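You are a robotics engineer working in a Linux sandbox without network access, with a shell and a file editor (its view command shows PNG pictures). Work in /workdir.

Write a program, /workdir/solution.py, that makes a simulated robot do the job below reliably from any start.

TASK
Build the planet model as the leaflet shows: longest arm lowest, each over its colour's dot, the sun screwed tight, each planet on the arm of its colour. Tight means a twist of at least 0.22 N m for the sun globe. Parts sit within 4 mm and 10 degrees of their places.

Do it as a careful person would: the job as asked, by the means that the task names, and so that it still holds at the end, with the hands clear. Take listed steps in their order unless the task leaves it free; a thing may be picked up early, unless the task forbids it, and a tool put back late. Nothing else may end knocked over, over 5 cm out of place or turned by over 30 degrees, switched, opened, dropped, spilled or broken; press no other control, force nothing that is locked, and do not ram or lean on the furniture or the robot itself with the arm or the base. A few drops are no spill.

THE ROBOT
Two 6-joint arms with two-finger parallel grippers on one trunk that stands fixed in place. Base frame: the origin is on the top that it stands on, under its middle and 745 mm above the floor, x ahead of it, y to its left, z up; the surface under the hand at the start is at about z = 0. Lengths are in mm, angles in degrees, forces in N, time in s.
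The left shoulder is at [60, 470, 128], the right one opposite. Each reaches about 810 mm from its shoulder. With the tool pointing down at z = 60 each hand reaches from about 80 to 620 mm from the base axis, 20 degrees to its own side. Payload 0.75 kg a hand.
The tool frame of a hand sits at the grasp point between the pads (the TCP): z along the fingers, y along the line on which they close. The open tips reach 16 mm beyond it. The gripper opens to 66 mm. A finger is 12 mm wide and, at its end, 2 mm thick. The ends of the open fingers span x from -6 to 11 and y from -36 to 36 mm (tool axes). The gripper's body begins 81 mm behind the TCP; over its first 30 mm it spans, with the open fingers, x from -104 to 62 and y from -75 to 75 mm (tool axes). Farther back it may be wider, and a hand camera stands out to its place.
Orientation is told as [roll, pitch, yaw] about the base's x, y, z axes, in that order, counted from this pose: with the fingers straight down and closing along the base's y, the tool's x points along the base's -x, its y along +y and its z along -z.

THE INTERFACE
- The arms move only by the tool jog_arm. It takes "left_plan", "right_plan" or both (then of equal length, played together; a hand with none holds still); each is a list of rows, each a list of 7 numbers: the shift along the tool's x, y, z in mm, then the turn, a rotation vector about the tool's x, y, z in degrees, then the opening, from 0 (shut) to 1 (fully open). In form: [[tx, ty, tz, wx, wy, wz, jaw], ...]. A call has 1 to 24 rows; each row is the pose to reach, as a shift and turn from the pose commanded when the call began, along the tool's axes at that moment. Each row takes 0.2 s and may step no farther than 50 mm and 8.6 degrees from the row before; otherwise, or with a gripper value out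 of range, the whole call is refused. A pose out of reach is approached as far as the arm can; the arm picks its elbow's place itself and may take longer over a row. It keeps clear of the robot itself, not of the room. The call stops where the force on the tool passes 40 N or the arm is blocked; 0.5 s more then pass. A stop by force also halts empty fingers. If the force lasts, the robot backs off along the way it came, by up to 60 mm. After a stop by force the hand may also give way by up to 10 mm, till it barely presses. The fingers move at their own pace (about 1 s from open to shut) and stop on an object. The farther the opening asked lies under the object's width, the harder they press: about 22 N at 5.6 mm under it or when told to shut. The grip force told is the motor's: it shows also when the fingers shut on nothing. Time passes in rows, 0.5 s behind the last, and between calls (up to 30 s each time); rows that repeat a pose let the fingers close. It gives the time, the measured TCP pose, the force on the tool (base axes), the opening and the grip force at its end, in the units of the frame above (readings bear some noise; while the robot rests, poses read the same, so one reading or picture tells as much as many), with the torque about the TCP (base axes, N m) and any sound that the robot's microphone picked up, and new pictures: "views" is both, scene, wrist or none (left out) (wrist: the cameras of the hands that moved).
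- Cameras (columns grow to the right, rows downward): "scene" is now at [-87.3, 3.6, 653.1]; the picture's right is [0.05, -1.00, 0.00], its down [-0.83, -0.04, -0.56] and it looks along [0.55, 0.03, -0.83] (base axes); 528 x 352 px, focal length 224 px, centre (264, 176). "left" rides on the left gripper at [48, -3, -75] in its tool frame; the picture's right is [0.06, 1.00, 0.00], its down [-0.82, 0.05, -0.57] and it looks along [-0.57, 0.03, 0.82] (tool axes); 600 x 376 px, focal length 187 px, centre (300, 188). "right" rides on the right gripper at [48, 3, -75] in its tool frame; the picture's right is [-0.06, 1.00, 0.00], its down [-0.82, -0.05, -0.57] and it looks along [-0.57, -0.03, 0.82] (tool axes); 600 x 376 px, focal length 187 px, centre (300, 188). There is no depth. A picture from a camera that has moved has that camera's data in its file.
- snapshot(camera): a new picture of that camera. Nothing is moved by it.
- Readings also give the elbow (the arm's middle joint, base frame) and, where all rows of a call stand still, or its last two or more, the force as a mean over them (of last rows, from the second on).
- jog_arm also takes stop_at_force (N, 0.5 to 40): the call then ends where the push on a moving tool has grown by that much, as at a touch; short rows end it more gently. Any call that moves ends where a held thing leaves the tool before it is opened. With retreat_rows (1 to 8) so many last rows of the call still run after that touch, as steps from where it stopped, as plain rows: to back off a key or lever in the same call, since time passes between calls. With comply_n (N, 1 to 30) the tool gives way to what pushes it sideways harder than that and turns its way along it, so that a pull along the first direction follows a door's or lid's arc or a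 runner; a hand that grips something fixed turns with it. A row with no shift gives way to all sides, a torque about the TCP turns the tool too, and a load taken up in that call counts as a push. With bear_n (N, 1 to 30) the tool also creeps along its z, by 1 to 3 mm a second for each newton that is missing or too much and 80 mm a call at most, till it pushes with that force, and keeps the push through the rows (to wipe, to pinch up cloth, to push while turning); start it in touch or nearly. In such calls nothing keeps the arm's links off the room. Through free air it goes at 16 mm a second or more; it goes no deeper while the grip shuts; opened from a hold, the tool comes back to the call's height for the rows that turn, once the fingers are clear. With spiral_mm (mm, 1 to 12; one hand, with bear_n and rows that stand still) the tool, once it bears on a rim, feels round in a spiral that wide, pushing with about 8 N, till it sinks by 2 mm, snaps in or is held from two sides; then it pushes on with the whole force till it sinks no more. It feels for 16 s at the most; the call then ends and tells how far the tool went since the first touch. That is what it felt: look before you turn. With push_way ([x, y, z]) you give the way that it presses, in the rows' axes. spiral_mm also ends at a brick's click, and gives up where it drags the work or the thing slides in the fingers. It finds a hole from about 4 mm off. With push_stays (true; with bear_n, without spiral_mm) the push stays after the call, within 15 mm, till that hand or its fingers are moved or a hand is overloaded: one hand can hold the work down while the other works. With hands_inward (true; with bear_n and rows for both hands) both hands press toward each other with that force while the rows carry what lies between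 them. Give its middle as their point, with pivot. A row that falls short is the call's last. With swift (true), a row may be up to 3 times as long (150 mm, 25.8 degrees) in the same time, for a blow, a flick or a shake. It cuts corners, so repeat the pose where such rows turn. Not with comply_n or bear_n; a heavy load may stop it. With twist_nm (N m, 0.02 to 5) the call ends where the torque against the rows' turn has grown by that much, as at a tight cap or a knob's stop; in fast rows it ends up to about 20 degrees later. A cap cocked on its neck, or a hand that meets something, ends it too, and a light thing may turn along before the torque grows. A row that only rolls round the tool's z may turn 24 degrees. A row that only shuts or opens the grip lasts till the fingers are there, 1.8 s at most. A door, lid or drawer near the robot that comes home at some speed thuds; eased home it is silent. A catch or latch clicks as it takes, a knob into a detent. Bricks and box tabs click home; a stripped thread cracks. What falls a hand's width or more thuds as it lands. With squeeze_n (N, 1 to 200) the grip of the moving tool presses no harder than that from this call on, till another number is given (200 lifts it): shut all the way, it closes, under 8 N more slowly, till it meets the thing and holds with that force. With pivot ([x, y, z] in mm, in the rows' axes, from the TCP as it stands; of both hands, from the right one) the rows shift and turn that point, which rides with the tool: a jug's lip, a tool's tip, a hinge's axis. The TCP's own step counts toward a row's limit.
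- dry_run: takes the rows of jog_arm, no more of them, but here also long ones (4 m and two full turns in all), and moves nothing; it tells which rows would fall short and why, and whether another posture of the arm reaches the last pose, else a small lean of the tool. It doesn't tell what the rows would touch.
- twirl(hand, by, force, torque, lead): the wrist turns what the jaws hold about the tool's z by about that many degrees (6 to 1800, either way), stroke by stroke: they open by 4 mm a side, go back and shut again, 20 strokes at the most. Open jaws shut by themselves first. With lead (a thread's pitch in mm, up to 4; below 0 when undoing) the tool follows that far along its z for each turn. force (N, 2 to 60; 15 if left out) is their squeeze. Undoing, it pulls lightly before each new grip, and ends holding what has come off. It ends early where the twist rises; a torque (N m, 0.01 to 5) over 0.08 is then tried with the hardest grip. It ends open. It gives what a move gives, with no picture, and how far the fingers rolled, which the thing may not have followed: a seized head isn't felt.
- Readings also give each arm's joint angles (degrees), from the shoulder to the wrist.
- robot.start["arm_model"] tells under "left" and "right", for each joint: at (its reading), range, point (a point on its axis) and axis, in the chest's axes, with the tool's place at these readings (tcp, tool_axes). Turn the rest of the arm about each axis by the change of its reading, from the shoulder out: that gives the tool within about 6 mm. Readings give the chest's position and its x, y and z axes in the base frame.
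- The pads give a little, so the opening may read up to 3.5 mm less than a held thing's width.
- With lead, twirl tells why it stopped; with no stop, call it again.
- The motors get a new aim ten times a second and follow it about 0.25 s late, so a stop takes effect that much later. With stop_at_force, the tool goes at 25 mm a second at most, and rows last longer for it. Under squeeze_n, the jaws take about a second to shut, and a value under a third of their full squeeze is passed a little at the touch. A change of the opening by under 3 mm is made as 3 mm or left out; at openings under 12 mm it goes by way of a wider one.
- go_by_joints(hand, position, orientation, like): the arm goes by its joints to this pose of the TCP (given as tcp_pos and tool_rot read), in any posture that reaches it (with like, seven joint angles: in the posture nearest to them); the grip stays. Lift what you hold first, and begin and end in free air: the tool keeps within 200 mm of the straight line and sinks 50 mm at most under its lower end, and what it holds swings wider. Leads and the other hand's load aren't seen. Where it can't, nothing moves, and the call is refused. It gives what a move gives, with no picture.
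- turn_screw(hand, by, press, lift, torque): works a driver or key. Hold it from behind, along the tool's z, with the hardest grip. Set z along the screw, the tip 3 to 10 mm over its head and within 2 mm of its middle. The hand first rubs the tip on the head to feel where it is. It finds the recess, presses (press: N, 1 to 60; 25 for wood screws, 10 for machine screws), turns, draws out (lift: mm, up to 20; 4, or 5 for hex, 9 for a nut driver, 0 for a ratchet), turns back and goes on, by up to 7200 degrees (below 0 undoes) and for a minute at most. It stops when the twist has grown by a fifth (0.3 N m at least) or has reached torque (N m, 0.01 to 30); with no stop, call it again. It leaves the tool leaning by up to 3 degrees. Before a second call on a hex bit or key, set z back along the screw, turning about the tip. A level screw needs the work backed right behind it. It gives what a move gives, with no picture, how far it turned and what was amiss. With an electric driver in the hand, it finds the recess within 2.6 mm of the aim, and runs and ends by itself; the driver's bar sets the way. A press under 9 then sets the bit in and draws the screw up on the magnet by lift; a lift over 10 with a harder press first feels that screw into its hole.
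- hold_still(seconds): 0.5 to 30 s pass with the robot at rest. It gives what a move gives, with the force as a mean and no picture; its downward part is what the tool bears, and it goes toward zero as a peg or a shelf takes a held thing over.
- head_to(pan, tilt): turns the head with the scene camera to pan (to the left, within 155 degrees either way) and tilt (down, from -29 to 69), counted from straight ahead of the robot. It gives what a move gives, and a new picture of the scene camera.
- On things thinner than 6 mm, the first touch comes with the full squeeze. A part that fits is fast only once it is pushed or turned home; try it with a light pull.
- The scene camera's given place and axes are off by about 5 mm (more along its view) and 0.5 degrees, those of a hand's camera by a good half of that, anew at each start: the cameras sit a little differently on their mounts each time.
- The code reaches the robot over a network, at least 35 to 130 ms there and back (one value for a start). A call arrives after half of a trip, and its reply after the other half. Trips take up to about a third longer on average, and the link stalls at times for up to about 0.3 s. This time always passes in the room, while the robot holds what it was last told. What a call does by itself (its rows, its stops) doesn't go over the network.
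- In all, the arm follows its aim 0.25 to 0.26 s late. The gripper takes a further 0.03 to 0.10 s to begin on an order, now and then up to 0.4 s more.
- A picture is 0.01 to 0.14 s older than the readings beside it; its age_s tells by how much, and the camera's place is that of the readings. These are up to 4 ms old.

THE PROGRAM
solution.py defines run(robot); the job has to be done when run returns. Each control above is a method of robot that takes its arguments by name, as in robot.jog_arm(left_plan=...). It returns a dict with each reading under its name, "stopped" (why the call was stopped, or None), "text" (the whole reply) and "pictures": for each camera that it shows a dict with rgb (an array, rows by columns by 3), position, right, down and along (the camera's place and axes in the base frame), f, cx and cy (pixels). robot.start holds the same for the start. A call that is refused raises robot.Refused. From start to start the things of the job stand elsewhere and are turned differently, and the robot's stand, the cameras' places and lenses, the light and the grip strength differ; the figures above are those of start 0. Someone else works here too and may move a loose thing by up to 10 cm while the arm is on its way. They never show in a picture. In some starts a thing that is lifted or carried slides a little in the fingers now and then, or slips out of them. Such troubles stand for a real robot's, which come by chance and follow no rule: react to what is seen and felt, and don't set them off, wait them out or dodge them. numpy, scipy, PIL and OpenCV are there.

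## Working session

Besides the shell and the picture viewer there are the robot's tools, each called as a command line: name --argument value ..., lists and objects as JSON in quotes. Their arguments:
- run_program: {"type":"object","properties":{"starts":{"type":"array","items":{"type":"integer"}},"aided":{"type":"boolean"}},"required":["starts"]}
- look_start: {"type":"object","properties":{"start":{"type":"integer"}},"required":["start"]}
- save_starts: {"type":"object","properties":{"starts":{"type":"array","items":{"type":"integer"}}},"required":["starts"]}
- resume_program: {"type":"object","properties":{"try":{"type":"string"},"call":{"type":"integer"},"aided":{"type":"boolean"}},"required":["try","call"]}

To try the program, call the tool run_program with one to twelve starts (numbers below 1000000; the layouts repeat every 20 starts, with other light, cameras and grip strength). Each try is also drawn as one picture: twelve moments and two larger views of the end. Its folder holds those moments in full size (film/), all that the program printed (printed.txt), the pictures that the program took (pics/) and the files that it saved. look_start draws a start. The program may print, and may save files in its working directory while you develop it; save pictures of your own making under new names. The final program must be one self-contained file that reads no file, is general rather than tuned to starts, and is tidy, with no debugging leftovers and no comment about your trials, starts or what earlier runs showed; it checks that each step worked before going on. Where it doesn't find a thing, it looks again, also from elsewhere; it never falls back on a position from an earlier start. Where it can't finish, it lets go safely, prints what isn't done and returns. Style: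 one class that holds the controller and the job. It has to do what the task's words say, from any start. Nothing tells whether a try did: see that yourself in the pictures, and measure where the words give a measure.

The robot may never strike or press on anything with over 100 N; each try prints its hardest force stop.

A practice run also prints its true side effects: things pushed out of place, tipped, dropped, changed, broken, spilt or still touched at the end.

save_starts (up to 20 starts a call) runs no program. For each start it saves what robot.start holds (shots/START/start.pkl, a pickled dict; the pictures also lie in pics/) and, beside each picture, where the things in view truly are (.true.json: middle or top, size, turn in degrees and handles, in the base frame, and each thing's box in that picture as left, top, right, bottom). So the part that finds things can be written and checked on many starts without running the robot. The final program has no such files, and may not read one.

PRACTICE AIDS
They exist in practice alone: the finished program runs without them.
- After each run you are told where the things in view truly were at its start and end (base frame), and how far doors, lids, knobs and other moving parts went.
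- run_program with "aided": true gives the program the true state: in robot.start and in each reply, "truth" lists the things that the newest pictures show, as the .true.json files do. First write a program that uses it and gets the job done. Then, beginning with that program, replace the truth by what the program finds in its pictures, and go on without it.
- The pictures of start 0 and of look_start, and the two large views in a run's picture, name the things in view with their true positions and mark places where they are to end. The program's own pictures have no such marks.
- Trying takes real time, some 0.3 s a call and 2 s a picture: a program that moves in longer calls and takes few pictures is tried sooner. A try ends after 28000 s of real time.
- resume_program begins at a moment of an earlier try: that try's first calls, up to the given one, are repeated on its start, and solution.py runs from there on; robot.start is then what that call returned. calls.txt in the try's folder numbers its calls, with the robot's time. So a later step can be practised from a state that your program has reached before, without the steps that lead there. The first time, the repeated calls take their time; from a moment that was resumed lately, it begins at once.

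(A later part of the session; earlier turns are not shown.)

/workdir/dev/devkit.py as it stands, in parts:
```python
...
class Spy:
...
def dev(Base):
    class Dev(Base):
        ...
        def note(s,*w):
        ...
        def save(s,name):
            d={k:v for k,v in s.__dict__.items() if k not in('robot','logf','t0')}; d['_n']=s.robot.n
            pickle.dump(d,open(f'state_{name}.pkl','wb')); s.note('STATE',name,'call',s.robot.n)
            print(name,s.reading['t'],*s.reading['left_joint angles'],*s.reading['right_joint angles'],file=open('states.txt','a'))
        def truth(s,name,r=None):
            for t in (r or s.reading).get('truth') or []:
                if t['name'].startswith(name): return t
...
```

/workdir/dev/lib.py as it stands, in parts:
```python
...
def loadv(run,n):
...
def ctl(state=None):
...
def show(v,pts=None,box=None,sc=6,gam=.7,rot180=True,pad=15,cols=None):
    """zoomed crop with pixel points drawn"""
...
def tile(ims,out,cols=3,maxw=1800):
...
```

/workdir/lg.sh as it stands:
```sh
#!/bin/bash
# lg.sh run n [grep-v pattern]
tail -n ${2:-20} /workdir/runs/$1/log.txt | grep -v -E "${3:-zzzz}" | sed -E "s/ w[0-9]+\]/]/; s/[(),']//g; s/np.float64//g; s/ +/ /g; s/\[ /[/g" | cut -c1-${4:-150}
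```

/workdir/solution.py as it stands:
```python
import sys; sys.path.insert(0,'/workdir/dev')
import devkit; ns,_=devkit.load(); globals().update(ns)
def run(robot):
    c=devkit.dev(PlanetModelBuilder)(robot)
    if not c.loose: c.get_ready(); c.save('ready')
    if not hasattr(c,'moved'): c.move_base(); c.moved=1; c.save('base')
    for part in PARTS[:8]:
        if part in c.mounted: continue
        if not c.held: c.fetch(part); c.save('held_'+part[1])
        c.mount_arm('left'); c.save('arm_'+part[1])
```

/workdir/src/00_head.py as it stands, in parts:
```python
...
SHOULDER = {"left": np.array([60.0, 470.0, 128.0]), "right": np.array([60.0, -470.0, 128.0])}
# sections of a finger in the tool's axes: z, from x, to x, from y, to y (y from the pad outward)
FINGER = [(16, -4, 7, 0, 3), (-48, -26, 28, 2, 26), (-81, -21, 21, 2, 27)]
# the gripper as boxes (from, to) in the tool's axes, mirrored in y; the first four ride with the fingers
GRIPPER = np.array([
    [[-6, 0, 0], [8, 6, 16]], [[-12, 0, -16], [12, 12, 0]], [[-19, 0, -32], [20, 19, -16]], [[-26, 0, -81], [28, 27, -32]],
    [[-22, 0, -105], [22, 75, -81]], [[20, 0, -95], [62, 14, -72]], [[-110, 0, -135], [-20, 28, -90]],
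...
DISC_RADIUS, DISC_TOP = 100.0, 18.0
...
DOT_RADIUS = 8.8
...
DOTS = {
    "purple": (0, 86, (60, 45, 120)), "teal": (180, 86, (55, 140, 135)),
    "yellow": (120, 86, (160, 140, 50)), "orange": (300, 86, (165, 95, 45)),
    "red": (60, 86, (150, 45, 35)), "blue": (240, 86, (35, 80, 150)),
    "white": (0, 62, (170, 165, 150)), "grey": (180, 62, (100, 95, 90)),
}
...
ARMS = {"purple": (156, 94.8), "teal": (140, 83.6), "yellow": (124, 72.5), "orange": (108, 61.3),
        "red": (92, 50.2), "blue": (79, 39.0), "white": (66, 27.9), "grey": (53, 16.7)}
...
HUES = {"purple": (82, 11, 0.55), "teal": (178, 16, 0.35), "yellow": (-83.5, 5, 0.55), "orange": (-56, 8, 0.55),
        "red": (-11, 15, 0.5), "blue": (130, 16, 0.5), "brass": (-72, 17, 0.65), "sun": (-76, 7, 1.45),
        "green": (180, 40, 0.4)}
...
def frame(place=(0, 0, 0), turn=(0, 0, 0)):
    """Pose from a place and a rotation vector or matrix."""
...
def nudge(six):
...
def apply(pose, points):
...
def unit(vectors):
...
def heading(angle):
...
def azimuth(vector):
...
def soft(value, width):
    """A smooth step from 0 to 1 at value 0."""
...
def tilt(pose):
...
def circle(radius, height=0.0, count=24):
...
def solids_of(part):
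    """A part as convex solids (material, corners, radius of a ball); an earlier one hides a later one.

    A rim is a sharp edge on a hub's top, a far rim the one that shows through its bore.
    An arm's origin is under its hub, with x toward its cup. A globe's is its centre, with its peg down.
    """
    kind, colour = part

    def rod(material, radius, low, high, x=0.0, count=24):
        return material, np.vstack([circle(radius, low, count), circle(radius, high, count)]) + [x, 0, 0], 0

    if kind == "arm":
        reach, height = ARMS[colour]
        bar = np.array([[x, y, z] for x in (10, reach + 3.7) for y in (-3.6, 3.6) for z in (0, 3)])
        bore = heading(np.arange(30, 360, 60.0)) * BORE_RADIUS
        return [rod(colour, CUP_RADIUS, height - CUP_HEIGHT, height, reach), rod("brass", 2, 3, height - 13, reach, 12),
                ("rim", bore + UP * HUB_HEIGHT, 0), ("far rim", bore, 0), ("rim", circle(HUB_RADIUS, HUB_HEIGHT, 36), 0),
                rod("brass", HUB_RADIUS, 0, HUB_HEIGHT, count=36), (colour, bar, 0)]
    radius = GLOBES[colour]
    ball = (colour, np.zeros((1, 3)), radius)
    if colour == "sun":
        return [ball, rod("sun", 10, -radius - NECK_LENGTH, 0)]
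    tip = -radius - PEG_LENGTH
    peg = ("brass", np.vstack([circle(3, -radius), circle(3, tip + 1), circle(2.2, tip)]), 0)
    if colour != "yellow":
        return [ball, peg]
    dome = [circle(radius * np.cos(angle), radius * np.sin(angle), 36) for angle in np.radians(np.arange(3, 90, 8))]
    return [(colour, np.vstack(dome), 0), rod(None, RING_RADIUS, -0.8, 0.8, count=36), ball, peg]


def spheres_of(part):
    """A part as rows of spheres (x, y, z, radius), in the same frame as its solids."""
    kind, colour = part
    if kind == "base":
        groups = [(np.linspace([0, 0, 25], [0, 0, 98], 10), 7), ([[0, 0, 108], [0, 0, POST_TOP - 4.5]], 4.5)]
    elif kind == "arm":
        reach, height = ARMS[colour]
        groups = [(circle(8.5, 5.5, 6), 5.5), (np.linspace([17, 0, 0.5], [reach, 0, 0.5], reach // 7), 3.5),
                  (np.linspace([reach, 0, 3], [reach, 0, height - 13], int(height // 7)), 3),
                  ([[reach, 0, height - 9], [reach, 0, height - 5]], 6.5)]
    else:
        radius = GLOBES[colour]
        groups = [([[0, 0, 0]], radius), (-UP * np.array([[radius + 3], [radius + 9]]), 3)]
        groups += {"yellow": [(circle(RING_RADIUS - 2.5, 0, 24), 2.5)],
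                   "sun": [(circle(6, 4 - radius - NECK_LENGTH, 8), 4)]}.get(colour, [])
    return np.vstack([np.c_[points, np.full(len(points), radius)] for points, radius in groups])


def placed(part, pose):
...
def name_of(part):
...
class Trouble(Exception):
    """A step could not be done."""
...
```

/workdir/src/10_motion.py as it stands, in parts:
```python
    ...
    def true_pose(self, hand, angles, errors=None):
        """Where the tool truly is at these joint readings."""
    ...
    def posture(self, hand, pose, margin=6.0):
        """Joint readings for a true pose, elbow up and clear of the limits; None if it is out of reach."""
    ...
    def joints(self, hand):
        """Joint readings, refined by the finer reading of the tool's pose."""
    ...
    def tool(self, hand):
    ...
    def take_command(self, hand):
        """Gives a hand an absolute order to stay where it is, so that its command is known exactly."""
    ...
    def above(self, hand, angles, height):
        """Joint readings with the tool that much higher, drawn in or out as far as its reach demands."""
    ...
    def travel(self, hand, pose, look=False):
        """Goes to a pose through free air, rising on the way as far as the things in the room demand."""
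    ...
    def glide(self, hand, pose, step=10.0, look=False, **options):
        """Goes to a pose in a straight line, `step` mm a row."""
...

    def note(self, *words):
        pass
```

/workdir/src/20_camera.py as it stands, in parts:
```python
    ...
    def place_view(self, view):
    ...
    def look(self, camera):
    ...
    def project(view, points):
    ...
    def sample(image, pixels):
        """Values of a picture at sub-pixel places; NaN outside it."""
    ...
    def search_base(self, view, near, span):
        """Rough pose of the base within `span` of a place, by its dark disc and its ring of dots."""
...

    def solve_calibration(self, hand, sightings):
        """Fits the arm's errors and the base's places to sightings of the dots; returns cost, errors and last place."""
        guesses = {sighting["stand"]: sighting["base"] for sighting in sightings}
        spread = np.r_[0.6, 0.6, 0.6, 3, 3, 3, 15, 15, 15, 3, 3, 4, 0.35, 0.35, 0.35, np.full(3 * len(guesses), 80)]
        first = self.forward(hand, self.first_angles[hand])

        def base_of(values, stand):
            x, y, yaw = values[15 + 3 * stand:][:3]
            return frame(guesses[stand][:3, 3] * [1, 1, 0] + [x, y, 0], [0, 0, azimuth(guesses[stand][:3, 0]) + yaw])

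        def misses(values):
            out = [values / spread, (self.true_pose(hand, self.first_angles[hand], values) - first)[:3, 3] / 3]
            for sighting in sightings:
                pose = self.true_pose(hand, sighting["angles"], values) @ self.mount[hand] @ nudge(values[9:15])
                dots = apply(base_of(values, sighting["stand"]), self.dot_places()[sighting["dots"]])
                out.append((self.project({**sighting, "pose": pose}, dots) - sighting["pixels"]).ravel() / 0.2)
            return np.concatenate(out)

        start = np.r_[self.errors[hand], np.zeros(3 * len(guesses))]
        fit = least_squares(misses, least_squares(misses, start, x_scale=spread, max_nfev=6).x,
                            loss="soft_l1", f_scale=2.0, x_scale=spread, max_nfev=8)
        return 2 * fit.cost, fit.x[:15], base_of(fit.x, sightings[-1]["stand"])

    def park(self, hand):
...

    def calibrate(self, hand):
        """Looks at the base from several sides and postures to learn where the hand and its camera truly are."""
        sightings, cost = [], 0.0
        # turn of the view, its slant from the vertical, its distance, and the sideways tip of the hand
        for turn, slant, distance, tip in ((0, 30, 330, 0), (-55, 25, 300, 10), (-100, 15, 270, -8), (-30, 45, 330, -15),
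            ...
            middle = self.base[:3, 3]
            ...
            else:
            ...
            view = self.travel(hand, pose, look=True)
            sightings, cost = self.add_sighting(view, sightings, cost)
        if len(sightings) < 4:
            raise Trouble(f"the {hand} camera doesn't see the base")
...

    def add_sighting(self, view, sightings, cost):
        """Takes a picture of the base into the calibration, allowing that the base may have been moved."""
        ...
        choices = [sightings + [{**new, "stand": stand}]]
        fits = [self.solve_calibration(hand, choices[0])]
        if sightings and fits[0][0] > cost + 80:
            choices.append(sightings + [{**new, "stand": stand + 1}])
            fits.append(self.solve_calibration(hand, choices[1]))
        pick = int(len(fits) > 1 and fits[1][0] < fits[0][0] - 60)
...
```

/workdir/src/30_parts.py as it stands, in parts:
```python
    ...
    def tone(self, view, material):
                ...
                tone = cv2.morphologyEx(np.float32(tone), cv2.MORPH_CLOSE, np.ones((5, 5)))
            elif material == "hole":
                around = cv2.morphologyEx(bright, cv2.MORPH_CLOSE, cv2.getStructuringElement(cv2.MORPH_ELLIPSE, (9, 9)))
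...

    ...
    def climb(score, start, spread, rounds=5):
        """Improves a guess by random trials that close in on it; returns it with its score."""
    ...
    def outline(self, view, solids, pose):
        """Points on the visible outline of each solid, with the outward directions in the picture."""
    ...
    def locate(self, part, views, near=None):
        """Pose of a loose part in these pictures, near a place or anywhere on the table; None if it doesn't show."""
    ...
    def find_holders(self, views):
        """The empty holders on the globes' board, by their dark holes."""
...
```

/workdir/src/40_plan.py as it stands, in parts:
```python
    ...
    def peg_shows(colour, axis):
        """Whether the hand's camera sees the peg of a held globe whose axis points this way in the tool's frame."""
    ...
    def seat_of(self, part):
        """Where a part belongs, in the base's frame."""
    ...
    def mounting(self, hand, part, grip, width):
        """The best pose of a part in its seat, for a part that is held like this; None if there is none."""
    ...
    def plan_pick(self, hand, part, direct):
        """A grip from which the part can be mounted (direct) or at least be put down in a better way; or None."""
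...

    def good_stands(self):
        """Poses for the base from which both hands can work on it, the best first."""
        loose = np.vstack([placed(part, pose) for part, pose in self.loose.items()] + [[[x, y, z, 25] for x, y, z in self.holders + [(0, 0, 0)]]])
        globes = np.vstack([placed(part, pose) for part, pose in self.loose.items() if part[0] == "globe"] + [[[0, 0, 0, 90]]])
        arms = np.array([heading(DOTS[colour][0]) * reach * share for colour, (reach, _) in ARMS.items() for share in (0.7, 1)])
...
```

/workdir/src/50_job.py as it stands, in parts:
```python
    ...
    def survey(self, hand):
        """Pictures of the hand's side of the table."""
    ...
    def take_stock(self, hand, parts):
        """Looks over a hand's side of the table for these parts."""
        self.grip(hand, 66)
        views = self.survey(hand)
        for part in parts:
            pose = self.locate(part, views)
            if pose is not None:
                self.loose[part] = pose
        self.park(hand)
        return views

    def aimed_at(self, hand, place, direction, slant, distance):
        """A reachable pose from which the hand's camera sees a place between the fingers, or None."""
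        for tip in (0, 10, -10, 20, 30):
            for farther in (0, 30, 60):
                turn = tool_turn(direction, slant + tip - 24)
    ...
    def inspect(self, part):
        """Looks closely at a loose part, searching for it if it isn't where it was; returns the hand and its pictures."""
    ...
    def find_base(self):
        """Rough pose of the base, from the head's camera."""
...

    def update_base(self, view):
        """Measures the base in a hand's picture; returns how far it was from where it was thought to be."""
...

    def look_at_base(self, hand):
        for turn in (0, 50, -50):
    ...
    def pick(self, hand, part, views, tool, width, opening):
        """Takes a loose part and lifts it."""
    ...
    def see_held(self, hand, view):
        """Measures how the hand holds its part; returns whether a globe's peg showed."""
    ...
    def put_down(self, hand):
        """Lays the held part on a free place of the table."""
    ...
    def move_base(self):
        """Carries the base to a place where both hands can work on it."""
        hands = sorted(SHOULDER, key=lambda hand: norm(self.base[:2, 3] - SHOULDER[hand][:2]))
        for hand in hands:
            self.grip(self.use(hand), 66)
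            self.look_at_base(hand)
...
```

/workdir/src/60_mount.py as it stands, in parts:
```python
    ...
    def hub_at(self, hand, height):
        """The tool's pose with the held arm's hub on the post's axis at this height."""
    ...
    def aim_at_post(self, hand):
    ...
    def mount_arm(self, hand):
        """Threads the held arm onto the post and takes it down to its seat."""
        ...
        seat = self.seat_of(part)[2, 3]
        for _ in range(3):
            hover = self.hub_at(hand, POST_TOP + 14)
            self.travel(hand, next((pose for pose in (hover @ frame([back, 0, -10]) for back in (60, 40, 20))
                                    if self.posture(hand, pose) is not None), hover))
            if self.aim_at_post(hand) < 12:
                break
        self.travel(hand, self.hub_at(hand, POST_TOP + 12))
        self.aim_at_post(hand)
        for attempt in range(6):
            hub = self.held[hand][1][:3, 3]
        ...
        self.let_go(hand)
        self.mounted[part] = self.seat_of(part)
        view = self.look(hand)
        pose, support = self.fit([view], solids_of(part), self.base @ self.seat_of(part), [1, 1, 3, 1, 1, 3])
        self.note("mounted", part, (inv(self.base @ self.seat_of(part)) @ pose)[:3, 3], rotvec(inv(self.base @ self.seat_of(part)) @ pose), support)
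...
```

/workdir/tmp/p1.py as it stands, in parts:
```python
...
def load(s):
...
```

```bash
cd /workdir && python3 - <<'E'
import re
def sub(f,a,b,n=1):
    s=open(f).read(); assert s.count(a)>=1,(f,a); open(f,'w').write(s.replace(a,b) if n==0 else s.replace(a,b,n))
H='src/00_head.py'
sub(H,"FINGER = [(16, -4, 7, 0, 3), (-48, -26, 28, 2, 26), (-81, -21, 21, 2, 27)]\n",
"""FINGER = [(16, -2, 9, 0, 1.5), (-48, -26, 28, 2, 26), (-81, -21, 21, 2, 27)]
# the outline of an open finger's end as the hand's camera sees it, and the x at which the pads grip best
FINGERTIP = np.array([[-8.4, 33, -24], [-1.65, 33, 16], [8.65, 33, 16], [14.55, 39.8, -8]])
FINGERTIPS, PAD_MIDDLE = np.array([FINGERTIP, FINGERTIP[::-1] * [1, -1, 1]]), 2.0
""")
sub(H,"[[-6, 0, 0], [8, 6, 16]], [[-12, 0, -16], [12, 12, 0]], [[-19, 0, -32], [20, 19, -16]],","[[-6, 0, 0], [11, 6, 16]], [[-11, 0, -16], [16, 12, 0]], [[-19, 0, -32], [22, 19, -16]],")
sub(H,'''    if kind == "arm":
        reach, height = ARMS[colour]
        bar =''','''    if kind == "base":
        return [("dot " + name, heading(angle) * distance + circle(DOT_RADIUS, DISC_TOP, 36), 0)
                for name, (angle, distance, _) in DOTS.items()]
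    if kind == "arm":
        reach, height = ARMS[colour]
        bar =''')
sub(H,'''def spheres_of(part):''','''def screens_of(part, pose):
    """A part's solids at a pose, as things that only hide others."""
    return [(None, apply(pose, corners), radius) for material, corners, radius in solids_of(part) if "rim" not in str(material)]


def spheres_of(part):''')
C='src/20_camera.py'
sub(C,'''    def solve_calibration(self, hand, sightings):
        """Fits the arm's errors and the base's places to sightings of the dots; returns cost, errors and last place."""
''','''    def find_fingertips(self, views):
        """Pixels of the open fingers' corners, which stand dark against all that passes behind them."""
        light = np.percentile([view["image"].mean(2) for view in views], 75, axis=0) ** 2
        view = {**views[0], "pose": self.mount[views[0]["camera"]]}
        points = np.linspace(FINGERTIPS[:, :-1], FINGERTIPS[:, 1:], 12)[2:-2]
        normals = unit(np.diff(self.project(view, FINGERTIPS), axis=1))[..., ::-1] * [1, -1]
        normals *= np.sign((normals[0, 0] * (view["middle"] - self.project(view, FINGERTIP[0]))).sum())

        def pixels(guesses, places):
            return np.array([self.project({**view, "pose": view["pose"] @ frame(guess[:3], [0, 0, guess[3]])}, places)
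                             for guess in guesses])

        def contrast(guesses, gap):
            lines = pixels(guesses, points)
            step = self.sample(light, lines + gap * normals) - self.sample(light, lines - gap * normals)
            return step.mean((1, 2, 3))

        guess = np.zeros(4)
        for gap, spread in ((5, 1.0), (2, 0.3), (1, 0.1)):
            guess = self.climb(lambda trials: contrast(trials, gap), guess, np.array([2.5, 2.5, 5, 1]) * spread)[0]
        return pixels([guess], FINGERTIPS)[0]

    def solve_calibration(self, hand, sightings, fingertips):
        """Fits the arm's errors and the base's places to the dots and fingertips as they were seen.

        Returns the cost, the errors and the base's last place.
        """
''')
sub(C,'''            for sighting in sightings:
                pose = self.true_pose(hand, sighting["angles"], values) @ self.mount[hand] @ nudge(values[9:15])
''','''            mount = self.mount[hand] @ nudge(values[9:15])
            out.append((self.project({**sightings[0], "pose": mount}, FINGERTIPS) - fingertips).ravel() / 0.4)
            for sighting in sightings:
                pose = self.true_pose(hand, sighting["angles"], values) @ mount
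''')
sub(C,'''    def calibrate(self, hand):
        """Looks at the base from several sides and postures to learn where the hand and its camera truly are."""
        sightings, cost = [], 0.0
''','''    def calibrate(self, hand, fingertips):
        """Looks at the base from several sides and postures to learn where the hand and its camera truly are."""
        sightings, cost = [], 0.0
''')
sub(C,"self.add_sighting(view, sightings, cost)\n","self.add_sighting(view, sightings, cost, fingertips)\n")
sub(C,"def add_sighting(self, view, sightings, cost):","def add_sighting(self, view, sightings, cost, fingertips):")
sub(C,"choices[0])]","choices[0], fingertips)]")
sub(C,"choices[1]))","choices[1], fingertips))")
P='src/30_parts.py'
sub(P,'''            elif material == "hole":''','''            elif material.startswith("dot "):
                tone = soft(bright + 1.3, 0.2) * (self.tone(view, material[4:]) if material[4:] in HUES else soft(0.3 - strength, 0.1))
            elif material == "hole":''')
E
cat > tmp/f4.py <<'E'
import sys; sys.path.insert(0,'/workdir/tmp')
from p1 import *
for s in (0,5,10,13,18):
    c,D=load(s); c.mount={}
    for h in SHOULDER:
        vs=D[h]['survey']; x=D[h]['x']; v=vs[0]; c.mount[h]=inv(v['tool'])@v['pose']@inv(nudge(x[6:12])); t0=time.time()
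        px=c.find_fingertips(vs)
        r=least_squares(lambda z:np.r_[(c.project({**v,'pose':c.mount[h]@nudge(z)},FINGERTIPS)-px).ravel()/.4,z/[3,3,4,.35,.35,.35]],np.zeros(6))
        print(s,h,r.x,x[6:9],round(time.time()-t0,1))
E
python3 tmp/f4.py; ./lg.sh 019_start15 28 'sighting|located'
```

```text
0 left [ 3.47 -2.64 -5.44  0.02  0.04  0.17] [ 4.23 -3.76 -5.53] 0.1
0 right [-0.74  0.84  4.76 -0.01 -0.01 -0.21] [-0.51  1.06  3.61] 0.1
5 left [ 0.92 -1.31  1.09  0.01  0.01 -0.01] [ 1.62 -1.64  0.79] 0.1
5 right [-0.07 -0.07  5.64 -0.   -0.   -0.18] [ 0.41 -1.47  6.67] 0.1
10 left [ 2.35  0.42 -2.09 -0.01  0.03  0.35] [ 1.5   0.48 -2.23] 0.1
10 right [-0.64  0.92  5.86 -0.01 -0.01  0.04] [-0.85  0.26  6.51] 0.1
13 left [-0.88 -2.71  4.57  0.02 -0.01 -0.14] [-0.95 -2.12  4.91] 0.1
13 right [-2.73  1.32 -3.88 -0.01 -0.03 -0.15] [-2.09  0.2  -2.28] 0.1
18 left [-0.66 -0.92 -0.88  0.01 -0.01 -0.12] [-0.91 -0.92 -0.18] 0.1
18 right [-1.89 -0.68 -8.12  0.01 -0.02  0.2 ] [-2.12 -0.25 -7.96] 0.1
[c159 v54 t333] held arm yellow [-0.58 -0.03 18.39] [0.01 0. -1. ] -150.98 0.94 23.5
[c159 v54 t333] STATE held_yellow call 159
[c161 v55 t336] base stays [0.27 0.3 ]
[c161 v55 t336] held arm yellow [-0.51 -0.04 18.23] [0.01 0. -1. ] -150.96 0.89 23.5
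[c161 v55 t336] aim [51.9 -31.59 141.35] [0.15 0.42 0.16]
[c163 v56 t338] base stays [0.15 0.47 0.36]
[c163 v56 t338] held arm yellow [-0.34 -0.06 18.09] [-0. 0. -1.] -151.23 0.79 23.5
[c163 v56 t338] aim [-0.57 0.71 129.27] [-0.12 0.56 0.4 ]
[c172 v57 t349] base stays [0.32 0.32 0.39]
[c172 v57 t349] held arm yellow [-0.4 -0.06 18.13] [-0. -0. -1.] -151.23 0.68 23.5
[c172 v57 t349] aim [-0.39 -0.05 107.22] [1.42 0.61 -0.02]
[c178 v57 t356] settled 1.62 [-1.34 -0.91 110.27]
[c180 v58 t359] base stays [0.09 0.03 0.31]
[c180 v58 t359] held arm yellow [-0.52 -0.03 18.23] [0.01 0. -1. ] -150.96 0.65 23.5
[c180 v58 t359] aim [-0.08 0.36 97.71] [1.19 -0.25 -0.24]
[c181 v58 t364] down [0.07 0.51 0.68] [0.7 -4.2 5.2]
[c182 v58 t365] down [0.07 0.47 -0.4 ] [6.0 -16.4 0.2]
[c186 v59 t371] mounted arm yellow [0.27 -0.04 0.66] [-0.31 0.12 -0.25] 0.59
[c186 v59 t371] STATE arm_yellow call 186
[c194 v62 t386] pick arm orange [209.88 350.7 8.14] [209.79 350.37 8.3 ] [209.9 350.47 8.13] 0.85 0.2
[c199 v62 t394] at grip [0.23 0.09 0.1 ]
[c200 v62 t395] gripped arm orange 23.5 24.2 33.6
[c203 v63 t398] held arm orange [-0.5 0.02 19.25] [-0. -0.01 -1. ] 150.59 0.93 23.5
[c203 v63 t398] STATE held_orange call 203
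[c206 v64 t406] base stays [0.27 0.25]
[c206 v64 t406] held arm orange [0.21 0.02 20.29] [-0.11 -0. -0.99] 150.3 0.74 23.5
[c206 v64 t406] aim [-0.19 19.44 140.77] [2.55 5.59 -0.12]
```

```bash
cd /workdir && python3 - <<'E'
def sub(f,a,b,n=1):
    s=open(f).read(); assert s.count(a)>=1,(f,a); open(f,'w').write(s.replace(a,b,n))
J='src/50_job.py'
s=open(J).read()
i=s.index('    def update_base(self, view):'); j=s.index('    def look_at_base(self, hand):')
s=s[:i]+'''    def fit_base(self, view, guess):
        """The base's pose near a guess, by what shows of its dots, and the share of their outlines that was found."""
        hand, parts = view["camera"], dict(self.mounted)
        if hand in self.held:
            parts[self.held[hand][0]] = inv(guess) @ view["tool"] @ self.held[hand][1]
        screens = [solid for part, pose in parts.items() for solid in screens_of(part, pose)]
        level = frame(guess[:3, 3] * [1, 1, 0], [0, 0, azimuth(guess[:3, 0])])
        return self.fit([view], screens + solids_of(BASE), level, [4, 4, 1.5, 0.3, 0.3, 3], (6, 4, 2.5, 1.5, 1.5))

    def update_base(self, view):
        """Measures the base in a hand's picture; returns how far it was from where it was thought to be."""
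        pose, support = self.fit_base(view, self.base)
        if support < 0.45:
            rough = self.search_base(view, self.base[:3, 3], 140)
            if rough is not None:
                pose, support = max((pose, support + 0.1), self.fit_base(view, rough), key=lambda fit: fit[1])
        self.note("base", support, pose[:3, 3], azimuth(pose[:3, 0]), tilt(pose))
        if support < 0.4:
            raise Trouble("the base's dots don't show")
        moved, self.base = norm(pose[:2, 3] - self.base[:2, 3]), pose
        return moved

'''+s[j:]
open(J,'w').write(s)
E
cat > tmp/b1.py <<'E'
import sys,time; sys.path.insert(0,'/workdir/dev')
from lib import *
run=sys.argv[1]; c=ctl(f'/workdir/runs/{run}/state_{sys.argv[2]}.pkl'); ims=[]
for n in map(int,sys.argv[3:]):
    v=loadv(run,n); t0=time.time(); o=[]
    for d in ([0,0,0,0,0,0],[3,-2,0,0,0,2],[-5,4,0,0,0,-2],[0,0,0,0,0,60],[30,10,0,0,0,0]):
        P,su=c.fit_base(v,c.base@nudge(np.array(d,float))); o.append(f"{(inv(c.base)@P)[:3,3]} {azimuth((inv(c.base)@P)[:3,0]):.1f} s{su:.2f}")
    print(n,' | '.join(o),round((time.time()-t0)/5,2))
    P,su=c.fit_base(v,c.base); hand=v['camera']; parts=dict(c.mounted)
    if hand in c.held: parts[c.held[hand][0]]=inv(P)@v['tool']@c.held[hand][1]
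    sc=[s for p,q in parts.items() for s in screens_of(p,q)]
    ims.append(show(v,[np.vstack([c.project(v,apply(P,p)) for _,p,_ in c.outline(v,sc+solids_of(BASE),P)])],box=[150,20,450,300],sc=2.9))
tile(ims,'/workdir/tmp/m1.png',2)
E
python3 tmp/b1.py 019_start15 held_yellow 55 56 57 58;  python3 tmp/b1.py 019_start15 held_orange 64 65; ls runs/019_start15/v | tail -2
```

```text
55 [-0.27  0.38 -0.71] 0.1 s0.85 | [-0.28  0.31 -0.73] 0.1 s0.87 | [-0.29  0.4  -0.74] 0.1 s0.85 | [-0.   0.  -0.8] 60.0 s0.00 | [29.53  7.82 -0.59] -0.5 s0.07 0.07
56 [ 0.4   0.06 -0.5 ] 0.1 s0.88 | [ 0.4   0.06 -0.5 ] 0.1 s0.89 | [ 0.37  0.06 -0.52] 0.1 s0.89 | [-1.84 -2.62 -0.89] 63.4 s0.03 | [30.1   7.95 -0.87] 0.9 s0.03 0.07
57 [0.35 0.11 0.04] 0.1 s0.83 | [0.36 0.1  0.04] 0.1 s0.82 | [ 0.32  0.12 -0.06] 0.1 s0.85 | [ 2.13 -3.26 -0.85] 60.7 s0.04 | [29.48  7.67 -0.82] 0.6 s0.03 0.07
58 [ 0.08 -0.16 -0.1 ] 0.1 s0.91 | [ 0.08 -0.16 -0.1 ] 0.1 s0.90 | [-0.06  0.09 -0.59] 0.1 s0.82 | [ 1.12 -1.2  -0.88] 58.6 s0.01 | [29.9   7.63 -0.85] 0.8 s0.03 0.07
64 [ 0.17 -0.22 -0.5 ] 0.1 s0.91 | [ 0.17 -0.2  -0.46] 0.1 s0.92 | [ 0.16 -0.21 -0.5 ] 0.1 s0.91 | [ 1.81 -1.47 -0.77] 58.5 s0.01 | [33.1  10.24 -1.16] -4.1 s0.05 0.07
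65 [ 0.48 -0.08  0.37] 0.2 s0.82 | [ 0.48 -0.08  0.37] 0.2 s0.82 | [ 0.47 -0.08  0.38] 0.2 s0.82 | [-3.26 -0.03 -0.9 ] 61.5 s0.03 | [34.78  9.75 -1.07] -3.8 s0.10 0.08
064.pkl
065.pkl
```

```bash
cd /workdir && cat > tmp/ed.py <<'E'
def sub(f,a,b,n=1):
    f=[x for x in __import__('glob').glob('/workdir/src/*.py') if x.split('/')[-1].startswith(str(f))][0]
    s=open(f).read(); assert s.count(a)>=1,(f,a); open(f,'w').write(s.replace(a,b,n))
def method(name,new):
    """replace a method (or delete with '')"""
    import glob,re
    for f in sorted(glob.glob('/workdir/src/*.py')):
        s=open(f).read(); m=re.search(r'(    @staticmethod\n)?    def %s\('%name,s)
        if m:
            e=re.compile(r'\n(    @staticmethod|    def |    # ---)').search(s,m.end()); j=e.start()+1 if e else len(s)
            new=new.strip('\n'); open(f,'w').write(s[:m.start()]+(new+('\n\n' if e else '\n') if new else '')+s[j:]); return
    raise KeyError(name)
E
python3 - <<'E'
import sys; sys.path.insert(0,'/workdir/tmp')
from ed import *
method('get_ready',''); method('fetch','')
sub(50,'''        self.grip(hand, 66)
        views = self.survey(hand)
        for part in parts:
            pose = self.locate(part, views)
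            if pose is not None:
                self.loose[part] = pose
        self.park(hand)
        return views
''','''        self.grip(hand, 66)
        views = self.survey(hand)
        if hand not in self.white:
            self.calibrate(hand, self.find_fingertips(views))
        for view in views:
            self.place_view(view)
        for part in parts:
            pose = self.locate(part, views)
            if pose is not None:
                self.loose[part] = pose
        self.park(hand)
        return views
''')
sub(50,'''        hands = sorted(SHOULDER, key=lambda hand: norm(self.base[:2, 3] - SHOULDER[hand][:2]))
        for hand in hands:
''','''        for hand in sorted(set(SHOULDER) - set(self.held), key=lambda hand: norm(self.base[:2, 3] - SHOULDER[hand][:2])):
''')
sub(40,'''    def good_stands(self):''','''    def base_is_handy(self):
        left, right = (norm(self.base[:2, 3] - shoulder[:2]) for shoulder in SHOULDER.values())
        return (left < 535 or ("arm", "grey") in self.mounted) and right < (545 if SUN in self.mounted else 522) and self.base[0, 3] > 190

    def good_stands(self):''')
sub(60,'''        for _ in range(3):
            hover = self.hub_at(hand, POST_TOP + 14)
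            self.travel(hand, next((pose for pose in (hover @ frame([back, 0, -10]) for back in (60, 40, 20))
                                    if self.posture(hand, pose) is not None), hover))
            if self.aim_at_post(hand) < 12:
                break
        self.travel(hand, self.hub_at(hand, POST_TOP + 12))
        self.aim_at_post(hand)
''','''        self.travel(hand, self.hub_at(hand, POST_TOP + 16))
        if self.aim_at_post(hand) > 10:
            raise Trouble("the base has been moved")
''')
open('/workdir/src/80_main.py','w').write('''
    # ------------------------------------------------------------------ the job

    def get_ready(self):
        for hand in SHOULDER:
            self.take_command(hand)
        self.base = frame([310, 20, 0])
        for hand in SHOULDER:
            self.park(hand)
        self.find_base()
        for hand in SHOULDER:
            views = self.take_stock(hand, [part for part in PARTS if (part[0] == "arm") == (hand == "left")])
        known = np.vstack([placed(part, pose) for part, pose in self.loose.items()])
        self.holders = [place for place in self.find_holders(views) if self.gap(np.array([[*place, 4]]), known) > 0]

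    def fetch(self, part):
        hand, views = self.inspect(part)
        plan = self.plan_pick(hand, part, True) or self.plan_pick(hand, part, False)
        if plan is None:
            raise Trouble(f"there is no way to take {name_of(part)}")
        self.pick(hand, part, views, *plan)

    def advance(self, part):
        """One step toward having a part mounted: move the base, fetch the part, put it down for a better grip, or mount it."""
        hand = next(iter(self.held), None)
        if not self.base_is_handy():
            self.move_base()
        elif hand is None:
            self.fetch(part)
        elif not self.well_held(self.use(hand)):
            self.put_down(hand)
        elif part[0] == "arm":
            self.mount_arm(hand)
        elif part == SUN:
            self.mount_sun(hand)
        else:
            self.mount_planet(hand)

    def well_held(self, hand):
        part, grip = self.held[hand]
        if part[0] == "arm":
            fit = norm(grip[:2, 3]) < 12 and grip[2, 2] < -0.85
        else:
            fit = grip[2, 2] < -0.99 if part == SUN else self.peg_shows(part[1], grip[:3, 2])
        return fit and self.mounting(hand, part, grip, self.reading[hand + "_gripper_width"]) is not None

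    def recover(self):
        """After a trouble: gets both hands into free air and finds out what they hold."""
        for hand in SHOULDER:
            if hand in self.held and (self.held[hand][0] == BASE or self.reading[hand + "_gripper_width"] < 4):
                self.held.pop(hand)
            if hand not in self.held and self.jaw[hand] == 0:
                self.grip(hand, self.reading[hand + "_gripper_width"] + 10)
            height = self.tool(hand)[2, 3]
            if height < 180:
                self.glide(hand, self.true_pose(hand, self.above(hand, self.joints(hand), max(160 - height, 30))), 8, rest=1)
            if hand in self.held:
                try:
                    self.see_held(hand, self.look(hand))
                except Trouble:
                    self.held.pop(hand)

    def install(self, part):
        """Works on a part until it is mounted, or gives up after too many troubles."""
        trouble, failures = None, 0
        for _ in range(16):
            try:
                if trouble:
                    self.recover()
                trouble = None
                self.advance(part)
            except (Trouble, self.robot.Refused) as error:
                trouble, failures = error, failures + 1
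                self.note("TROUBLE", error)
            self.checkpoint(part)
            if part in self.mounted:
                return
            if failures > 6:
                break
        raise Trouble(f"{name_of(part)} could not be mounted: {trouble}")
''')
sub(10,'''    def note(self, *words):
        pass''','''    def note(self, *words):
        pass

    def checkpoint(self, part):
        pass''')
sub(60,"        self.mounted[part] = self.seat_of(part)\n","        self.mounted[part] = self.seat_of(part)\n        del self.loose[part]\n")
sub(40,"loose = np.vstack([placed(part, pose) for part, pose in self.loose.items()] +","lying = {part: pose for part, pose in self.loose.items() if all(part != held for held, _ in self.held.values())}\n        loose = np.vstack([placed(part, pose) for part, pose in lying.items()] +")
sub(40,"for part, pose in self.loose.items() if part[0] == \"globe\"]","for part, pose in lying.items() if part[0] == \"globe\"]")
s=open('/workdir/dev/devkit.py').read()
s=s.replace("        def truth(s,","""        def checkpoint(s,part): s.save(f"{s.robot.n}")
        def truth(s,""")
s=s.replace("s.note('STATE',name,'call',s.robot.n)","s.note('STATE',name)")
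s+='''
def guarded(c,f):
    import traceback
    try: f()
    except Exception as e:
        c.note('END',repr(e)); print(traceback.format_exc(),file=open('tb.txt','w'))
'''
open('/workdir/dev/devkit.py','w').write(s)
open('/workdir/solution.py','w').write('''import sys; sys.path.insert(0,'/workdir/dev')
import devkit; ns,_=devkit.load(); globals().update(ns)
def run(robot):
    c=devkit.dev(PlanetModelBuilder)(robot)
    def job():
        if not c.loose: c.get_ready(); c.save('ready')
        for part in PARTS[:8]:
            if part not in c.mounted: c.install(part)
    devkit.guarded(c,job)
''')
E
python3 -c "
import sys; sys.path.insert(0,'dev'); import devkit; devkit.load(); print('ok')"
```

```text
ok
```

run_program --starts '[0,4,5,6,15,1]' --aided true

```text
start 0: the program ran to its end; ended at 810 s after 456 calls; force stops 0; side effects: none; picture: runs/020_start0/film.png
truly, at the start (base frame, mm): planet model base middle [354.0, 97.0, 60.0], turned -38.0 degrees; purple planet arm middle [302.0, 352.0, 55.0], turned 1.0 degrees; neptune globe middle [364.0, -173.0, 27.0], turned 107.0 degrees; teal planet arm middle [292.0, 468.0, 50.0], turned 1.0 degrees; uranus globe middle [183.0, -440.0, 10.0], turned -36.0 degrees; yellow planet arm middle [286.0, 294.0, 44.0], turned 1.0 degrees; saturn globe middle [340.0, -265.0, 33.0], turned 180.0 degrees; orange planet arm middle [277.0, 410.0, 39.0], turned 1.0 degrees; jupiter globe middle [422.0, -147.0, 34.0], turned 142.0 degrees; red planet arm middle [443.0, 412.0, 33.0], turned -179.0 degrees; mars globe middle [255.0, -298.0, 23.0], turned -67.0 degrees; blue planet arm middle [451.0, 296.0, 28.0], turned -179.0 degrees; earth globe middle [340.0, -345.0, 27.0], turned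 180.0 degrees; white planet arm middle [455.0, 470.0, 22.0], turned -179.0 degrees; venus globe middle [191.0, -185.0, 25.0], turned 175.0 degrees; grey planet arm middle [463.0, 354.0, 17.0], turned -179.0 degrees
truly, at the end (base frame, mm): planet model base middle [234.0, 0.0, 60.0], turned -74.0 degrees; purple planet arm middle [255.0, -72.0, 65.0], turned -73.0 degrees; neptune globe middle [364.0, -173.0, 27.0], turned 107.0 degrees; teal planet arm middle [215.0, 64.0, 71.0], turned 106.0 degrees; uranus globe middle [183.0, -440.0, 10.0], turned -36.0 degrees; yellow planet arm middle [274.0, 42.0, 76.0], turned 46.0 degrees; saturn globe middle [340.0, -265.0, 33.0], turned 180.0 degrees; orange planet arm middle [199.0, -37.0, 81.0], turned -134.0 degrees; jupiter globe middle [422.0, -147.0, 34.0], turned 142.0 degrees; red planet arm middle [275.0, -10.0, 87.0], turned -14.0 degrees; mars globe middle [255.0, -298.0, 23.0], turned -67.0 degrees; blue planet arm middle [198.0, 9.0, 92.0], turned 166.0 degrees; earth globe middle [340.0, -345.0, 27.0], turned 180.0 degrees; white planet arm middle [242.0, -28.0, 98.0], turned -73.0 degrees; venus globe middle [191.0, -185.0, 25.0], turned 175.0 degrees; grey planet arm middle [227.0, 23.0, 102.0], turned 106.0 degrees

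start 4: the program ran to its end; ended at 430 s after 347 calls; force stops 0; side effects: none; picture: runs/020_start4/film.png
truly, at the start (base frame, mm): planet model base middle [260.0, 91.0, 60.0], turned -174.0 degrees; purple planet arm middle [269.0, 368.0, 55.0], turned -11.0 degrees; neptune globe middle [440.0, -265.0, 29.0], turned -180.0 degrees; teal planet arm middle [284.0, 484.0, 50.0], turned -11.0 degrees; uranus globe middle [197.0, -364.0, 28.0], turned 150.0 degrees; yellow planet arm middle [173.0, 321.0, 44.0], turned -179.0 degrees; saturn globe middle [340.0, -265.0, 33.0], turned -180.0 degrees; orange planet arm middle [257.0, 430.0, 39.0], turned -11.0 degrees; jupiter globe middle [384.0, -180.0, 34.0], turned 59.0 degrees; red planet arm middle [420.0, 398.0, 33.0], turned 169.0 degrees; mars globe middle [258.0, -192.0, 23.0], turned 44.0 degrees; blue planet arm middle [387.0, 257.0, 28.0], turned -20.0 degrees; earth globe middle [340.0, -345.0, 27.0], turned -180.0 degrees; white planet arm middle [444.0, 452.0, 22.0], turned 169.0 degrees; venus globe middle [167.0, -183.0, 17.0], turned -103.0 degrees; grey planet arm middle [428.0, 337.0, 17.0], turned 169.0 degrees
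truly, at the end (base frame, mm): planet model base middle [214.0, 8.0, 60.0], turned 134.0 degrees; purple planet arm middle [269.0, 368.0, 55.0], turned -11.0 degrees; neptune globe middle [440.0, -265.0, 29.0], turned -180.0 degrees; teal planet arm middle [284.0, 484.0, 50.0], turned -11.0 degrees; uranus globe middle [197.0, -364.0, 28.0], turned 150.0 degrees; yellow planet arm middle [173.0, 321.0, 44.0], turned -179.0 degrees; saturn globe middle [340.0, -265.0, 33.0], turned -180.0 degrees; orange planet arm middle [257.0, 430.0, 39.0], turned -11.0 degrees; jupiter globe middle [384.0, -180.0, 34.0], turned 59.0 degrees; red planet arm middle [420.0, 398.0, 33.0], turned 169.0 degrees; mars globe middle [258.0, -192.0, 23.0], turned 44.0 degrees; blue planet arm middle [387.0, 257.0, 28.0], turned -20.0 degrees; earth globe middle [340.0, -345.0, 27.0], turned -180.0 degrees; white planet arm middle [444.0, 452.0, 22.0], turned 169.0 degrees; venus globe middle [167.0, -183.0, 17.0], turned -103.0 degrees; grey planet arm middle [428.0, 337.0, 17.0], turned 169.0 degrees

start 5: the program ran to its end; ended at 454 s after 248 calls; force stops 0; side effects: none; picture: runs/020_start5/film.png
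truly, at the start (base frame, mm): planet model base middle [266.0, 121.0, 60.0], turned -116.0 degrees; purple planet arm middle [277.0, 426.0, 55.0], turned -2.0 degrees; neptune globe middle [440.0, -215.0, 29.0], turned 180.0 degrees; teal planet arm middle [274.0, 542.0, 50.0], turned -2.0 degrees; uranus globe middle [146.0, -215.0, 20.0], turned -24.0 degrees; yellow planet arm middle [258.0, 369.0, 44.0], turned -2.0 degrees; saturn globe middle [340.0, -215.0, 33.0], turned 180.0 degrees; orange planet arm middle [255.0, 485.0, 39.0], turned -2.0 degrees; jupiter globe middle [428.0, -86.0, 26.0], turned -2.0 degrees; red planet arm middle [421.0, 478.0, 33.0], turned 178.0 degrees; mars globe middle [144.0, -293.0, 15.0], turned -41.0 degrees; blue planet arm middle [395.0, 361.0, 28.0], turned -19.0 degrees; earth globe middle [340.0, -295.0, 27.0], turned 180.0 degrees; white planet arm middle [437.0, 535.0, 22.0], turned 178.0 degrees; venus globe middle [215.0, -314.0, 25.0], turned -129.0 degrees; grey planet arm middle [438.0, 419.0, 17.0], turned 178.0 degrees
truly, at the end (base frame, mm): planet model base middle [240.0, 0.0, 62.0], turned -77.0 degrees; purple planet arm middle [257.0, -72.0, 70.0], turned -77.0 degrees; neptune globe middle [441.0, -217.0, 29.0], turned -179.0 degrees; teal planet arm middle [274.0, 542.0, 50.0], turned -2.0 degrees; uranus globe middle [146.0, -215.0, 20.0], turned -24.0 degrees; yellow planet arm middle [258.0, 369.0, 44.0], turned -2.0 degrees; saturn globe middle [341.0, -219.0, 33.0], turned -179.0 degrees; orange planet arm middle [255.0, 485.0, 39.0], turned -2.0 degrees; jupiter globe middle [428.0, -86.0, 26.0], turned -2.0 degrees; red planet arm middle [421.0, 478.0, 33.0], turned 178.0 degrees; mars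 globe middle [144.0, -293.0, 15.0], turned -41.0 degrees; blue planet arm middle [395.0, 361.0, 28.0], turned -19.0 degrees; earth globe middle [342.0, -298.0, 27.0], turned -179.0 degrees; white planet arm middle [437.0, 535.0, 22.0], turned 178.0 degrees; venus globe middle [217.0, -319.0, 25.0], turned -128.0 degrees; grey planet arm middle [438.0, 419.0, 17.0], turned 178.0 degrees

start 6: the program ran to its end; ended at 959 s after 662 calls; force stops 1, the hardest at 40 N; side effects: none; picture: runs/020_start6/film.png
truly, at the start (base frame, mm): planet model base middle [344.0, 36.0, 60.0], turned -82.0 degrees; purple planet arm middle [294.0, 362.0, 55.0], turned -3.0 degrees; neptune globe middle [473.0, -202.0, 27.0], turned -146.0 degrees; teal planet arm middle [291.0, 478.0, 50.0], turned -3.0 degrees; uranus globe middle [236.0, -381.0, 28.0], turned 59.0 degrees; yellow planet arm middle [275.0, 305.0, 44.0], turned -3.0 degrees; saturn globe middle [340.0, -265.0, 33.0], turned 180.0 degrees; orange planet arm middle [272.0, 421.0, 39.0], turned -3.0 degrees; jupiter globe middle [354.0, -139.0, 26.0], turned 12.0 degrees; red planet arm middle [438.0, 413.0, 33.0], turned 177.0 degrees; mars globe middle [284.0, -208.0, 23.0], turned 154.0 degrees; blue planet arm middle [392.0, 232.0, 20.0], turned -163.0 degrees; earth globe middle [323.0, -326.0, 25.0], turned -22.0 degrees; white planet arm middle [454.0, 470.0, 22.0], turned 177.0 degrees; venus globe middle [200.0, -302.0, 25.0], turned -77.0 degrees; grey planet arm middle [455.0, 354.0, 17.0], turned 177.0 degrees
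truly, at the end (base frame, mm): planet model base middle [221.0, 6.0, 60.0], turned -75.0 degrees; purple planet arm middle [241.0, -66.0, 65.0], turned -75.0 degrees; neptune globe middle [473.0, -202.0, 27.0], turned -146.0 degrees; teal planet arm middle [203.0, 71.0, 71.0], turned 105.0 degrees; uranus globe middle [236.0, -381.0, 28.0], turned 59.0 degrees; yellow planet arm middle [263.0, 48.0, 76.0], turned 45.0 degrees; saturn globe middle [340.0, -265.0, 33.0], turned 180.0 degrees; orange planet arm middle [185.0, -30.0, 81.0], turned -135.0 degrees; jupiter globe middle [354.0, -139.0, 26.0], turned 12.0 degrees; red planet arm middle [262.0, -5.0, 87.0], turned -15.0 degrees; mars globe middle [284.0, -208.0, 23.0], turned 154.0 degrees; blue planet arm middle [186.0, 16.0, 92.0], turned 165.0 degrees; earth globe middle [323.0, -326.0, 25.0], turned -22.0 degrees; white planet arm middle [229.0, -22.0, 98.0], turned -75.0 degrees; venus globe middle [200.0, -302.0, 25.0], turned -77.0 degrees; grey planet arm middle [215.0, 29.0, 102.0], turned 104.0 degrees

start 15: the program ran to its end; ended at 820 s after 442 calls; force stops 1, the hardest at 40 N; side effects: none; picture: runs/020_start15/film.png
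truly, at the start (base frame, mm): planet model base middle [325.0, -40.0, 60.0], turned 159.0 degrees; purple planet arm middle [285.0, 296.0, 55.0], turned 0.0 degrees; neptune globe middle [497.0, -260.0, 19.0], turned 101.0 degrees; teal planet arm middle [258.0, 433.0, 50.0], turned -158.0 degrees; uranus globe middle [152.0, -290.0, 20.0], turned -100.0 degrees; yellow planet arm middle [269.0, 238.0, 44.0], turned 0.0 degrees; saturn globe middle [340.0, -315.0, 33.0], turned 180.0 degrees; orange planet arm middle [261.0, 354.0, 39.0], turned 0.0 degrees; jupiter globe middle [385.0, -249.0, 34.0], turned -161.0 degrees; red planet arm middle [427.0, 354.0, 33.0], turned 180.0 degrees; mars globe middle [303.0, -426.0, 23.0], turned 31.0 degrees; blue planet arm middle [468.0, 212.0, 28.0], turned -78.0 degrees; earth globe middle [340.0, -395.0, 27.0], turned 180.0 degrees; white planet arm middle [440.0, 412.0, 22.0], turned 180.0 degrees; venus globe middle [246.0, -223.0, 25.0], turned 79.0 degrees; grey planet arm middle [447.0, 296.0, 17.0], turned 180.0 degrees
truly, at the end (base frame, mm): planet model base middle [234.0, 3.0, 60.0], turned -76.0 degrees; purple planet arm middle [254.0, -69.0, 65.0], turned -75.0 degrees; neptune globe middle [497.0, -260.0, 19.0], turned 101.0 degrees; teal planet arm middle [217.0, 67.0, 71.0], turned 105.0 degrees; uranus globe middle [152.0, -290.0, 20.0], turned -100.0 degrees; yellow planet arm middle [276.0, 44.0, 76.0], turned 44.0 degrees; saturn globe middle [340.0, -315.0, 33.0], turned 180.0 degrees; orange planet arm middle [198.0, -33.0, 81.0], turned -135.0 degrees; jupiter globe middle [385.0, -249.0, 34.0], turned -161.0 degrees; red planet arm middle [275.0, -9.0, 87.0], turned -15.0 degrees; mars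 globe middle [303.0, -426.0, 23.0], turned 31.0 degrees; blue planet arm middle [199.0, 13.0, 92.0], turned 164.0 degrees; earth globe middle [340.0, -395.0, 27.0], turned 180.0 degrees; white planet arm middle [241.0, -26.0, 98.0], turned -76.0 degrees; venus globe middle [246.0, -223.0, 25.0], turned 79.0 degrees; grey planet arm middle [228.0, 26.0, 103.0], turned 104.0 degrees

start 1: the program ran to its end; ended at 524 s after 238 calls; force stops 0; side effects: none; picture: runs/020_start1/film.png
truly, at the start (base frame, mm): planet model base middle [284.0, 14.0, 60.0], turned -110.0 degrees; purple planet arm middle [270.0, 298.0, 55.0], turned -2.0 degrees; neptune globe middle [445.0, -184.0, 19.0], turned -119.0 degrees; teal planet arm middle [266.0, 414.0, 50.0], turned -2.0 degrees; uranus globe middle [195.0, -232.0, 18.0], turned 29.0 degrees; yellow planet arm middle [252.0, 241.0, 44.0], turned -2.0 degrees; saturn globe middle [340.0, -315.0, 33.0], turned 180.0 degrees; orange planet arm middle [248.0, 357.0, 39.0], turned -2.0 degrees; jupiter globe middle [459.0, -245.0, 34.0], turned 70.0 degrees; red planet arm middle [414.0, 352.0, 33.0], turned 178.0 degrees; mars globe middle [238.0, -357.0, 23.0], turned 170.0 degrees; blue planet arm middle [417.0, 236.0, 28.0], turned 178.0 degrees; earth globe middle [386.0, -219.0, 25.0], turned -158.0 degrees; white planet arm middle [429.0, 409.0, 22.0], turned 178.0 degrees; venus globe middle [291.0, -371.0, 25.0], turned -154.0 degrees; grey planet arm middle [432.0, 293.0, 17.0], turned 178.0 degrees
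truly, at the end (base frame, mm): planet model base middle [238.0, -1.0, 60.0], turned -75.0 degrees; purple planet arm middle [258.0, -74.0, 65.0], turned -74.0 degrees; neptune globe middle [445.0, -184.0, 19.0], turned -119.0 degrees; teal planet arm middle [266.0, 414.0, 50.0], turned -2.0 degrees; uranus globe middle [195.0, -232.0, 18.0], turned 29.0 degrees; yellow planet arm middle [252.0, 241.0, 44.0], turned -2.0 degrees; saturn globe middle [340.0, -315.0, 33.0], turned 180.0 degrees; orange planet arm middle [248.0, 357.0, 39.0], turned -2.0 degrees; jupiter globe middle [459.0, -245.0, 34.0], turned 70.0 degrees; red planet arm middle [414.0, 352.0, 33.0], turned 178.0 degrees; mars globe middle [238.0, -357.0, 23.0], turned 170.0 degrees; blue planet arm middle [417.0, 236.0, 28.0], turned 178.0 degrees; earth globe middle [386.0, -219.0, 25.0], turned -158.0 degrees; white planet arm middle [429.0, 409.0, 22.0], turned 178.0 degrees; venus globe middle [291.0, -371.0, 25.0], turned -154.0 degrees; grey planet arm middle [432.0, 293.0, 17.0], turned 178.0 degrees
```

```bash
cd /workdir && for s in 0 15 6 4 5 1; do echo "== $s"; grep -E "TROUBLE|END" runs/020_start$s/log.txt | sed -E "s/ w[0-9]+\]/]/" | cut -c1-170 | awk '{k=$0; sub(/^\[[^]]*\]/,"",k); if(k!=p) print; p=k}' | head -9; cat runs/020_start$s/tb.txt 2>/dev/null | tail -3 | cut -c1-200; done
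```

```text
== 0
[c97 v39 t213] TROUBLE the purple arm sticks on the post
[c203 v59 t377] TROUBLE the teal arm isn't in the fingers
== 15
[c135 v46 t279] TROUBLE the left hand was stopped: stopped in row 1 (left hand): the force on the tool passed its limit at 40 N (the readings are from after the stop); th
[c139 v48 t285] TROUBLE the base has been moved
[c209 v59 t421] TROUBLE the left hand was stopped: stopped in row 7 (left hand): the held thing left the tool; the commanded pose is now the measured one
== 6
[c77 v37 t184] TROUBLE the base has been moved
[c135 v40 t216] TROUBLE the right hand was stopped: stopped in row 6 (right hand): the force on the tool passed its limit at 40 N (the readings are from after the stop); 
[c204 v45 t268] TROUBLE the base has been moved
[c230 v49 t302] TROUBLE the purple arm sticks on the post
[c332 v65 t447] TROUBLE the left hand was stopped: stopped in row 5 (left hand): the held thing left the tool; the commanded pose is now the measured one
[c516 v100 t730] TROUBLE the fingers can't get down to the blue arm
== 4
[c93 v35 t195] TROUBLE the fingers can't get down to the purple arm
[c347 v53 t430] END Trouble("the purple arm could not be mounted: the fingers can't get down to the purple arm")
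  File "built", line 1588, in install
Trouble: the purple arm could not be mounted: the fingers can't get down to the purple arm

== 5
[c120 v43 t259] TROUBLE the fingers can't get down to the teal arm
[c248 v61 t454] END Trouble("the teal arm could not be mounted: the fingers can't get down to the teal arm")
  File "built", line 1588, in install
Trouble: the teal arm could not be mounted: the fingers can't get down to the teal arm

== 1
[c121 v43 t261] TROUBLE the fingers can't get down to the teal arm
[c238 v61 t524] END Trouble("the teal arm could not be mounted: the fingers can't get down to the teal arm")
  File "built", line 1588, in install
Trouble: the teal arm could not be mounted: the fingers can't get down to the teal arm
```

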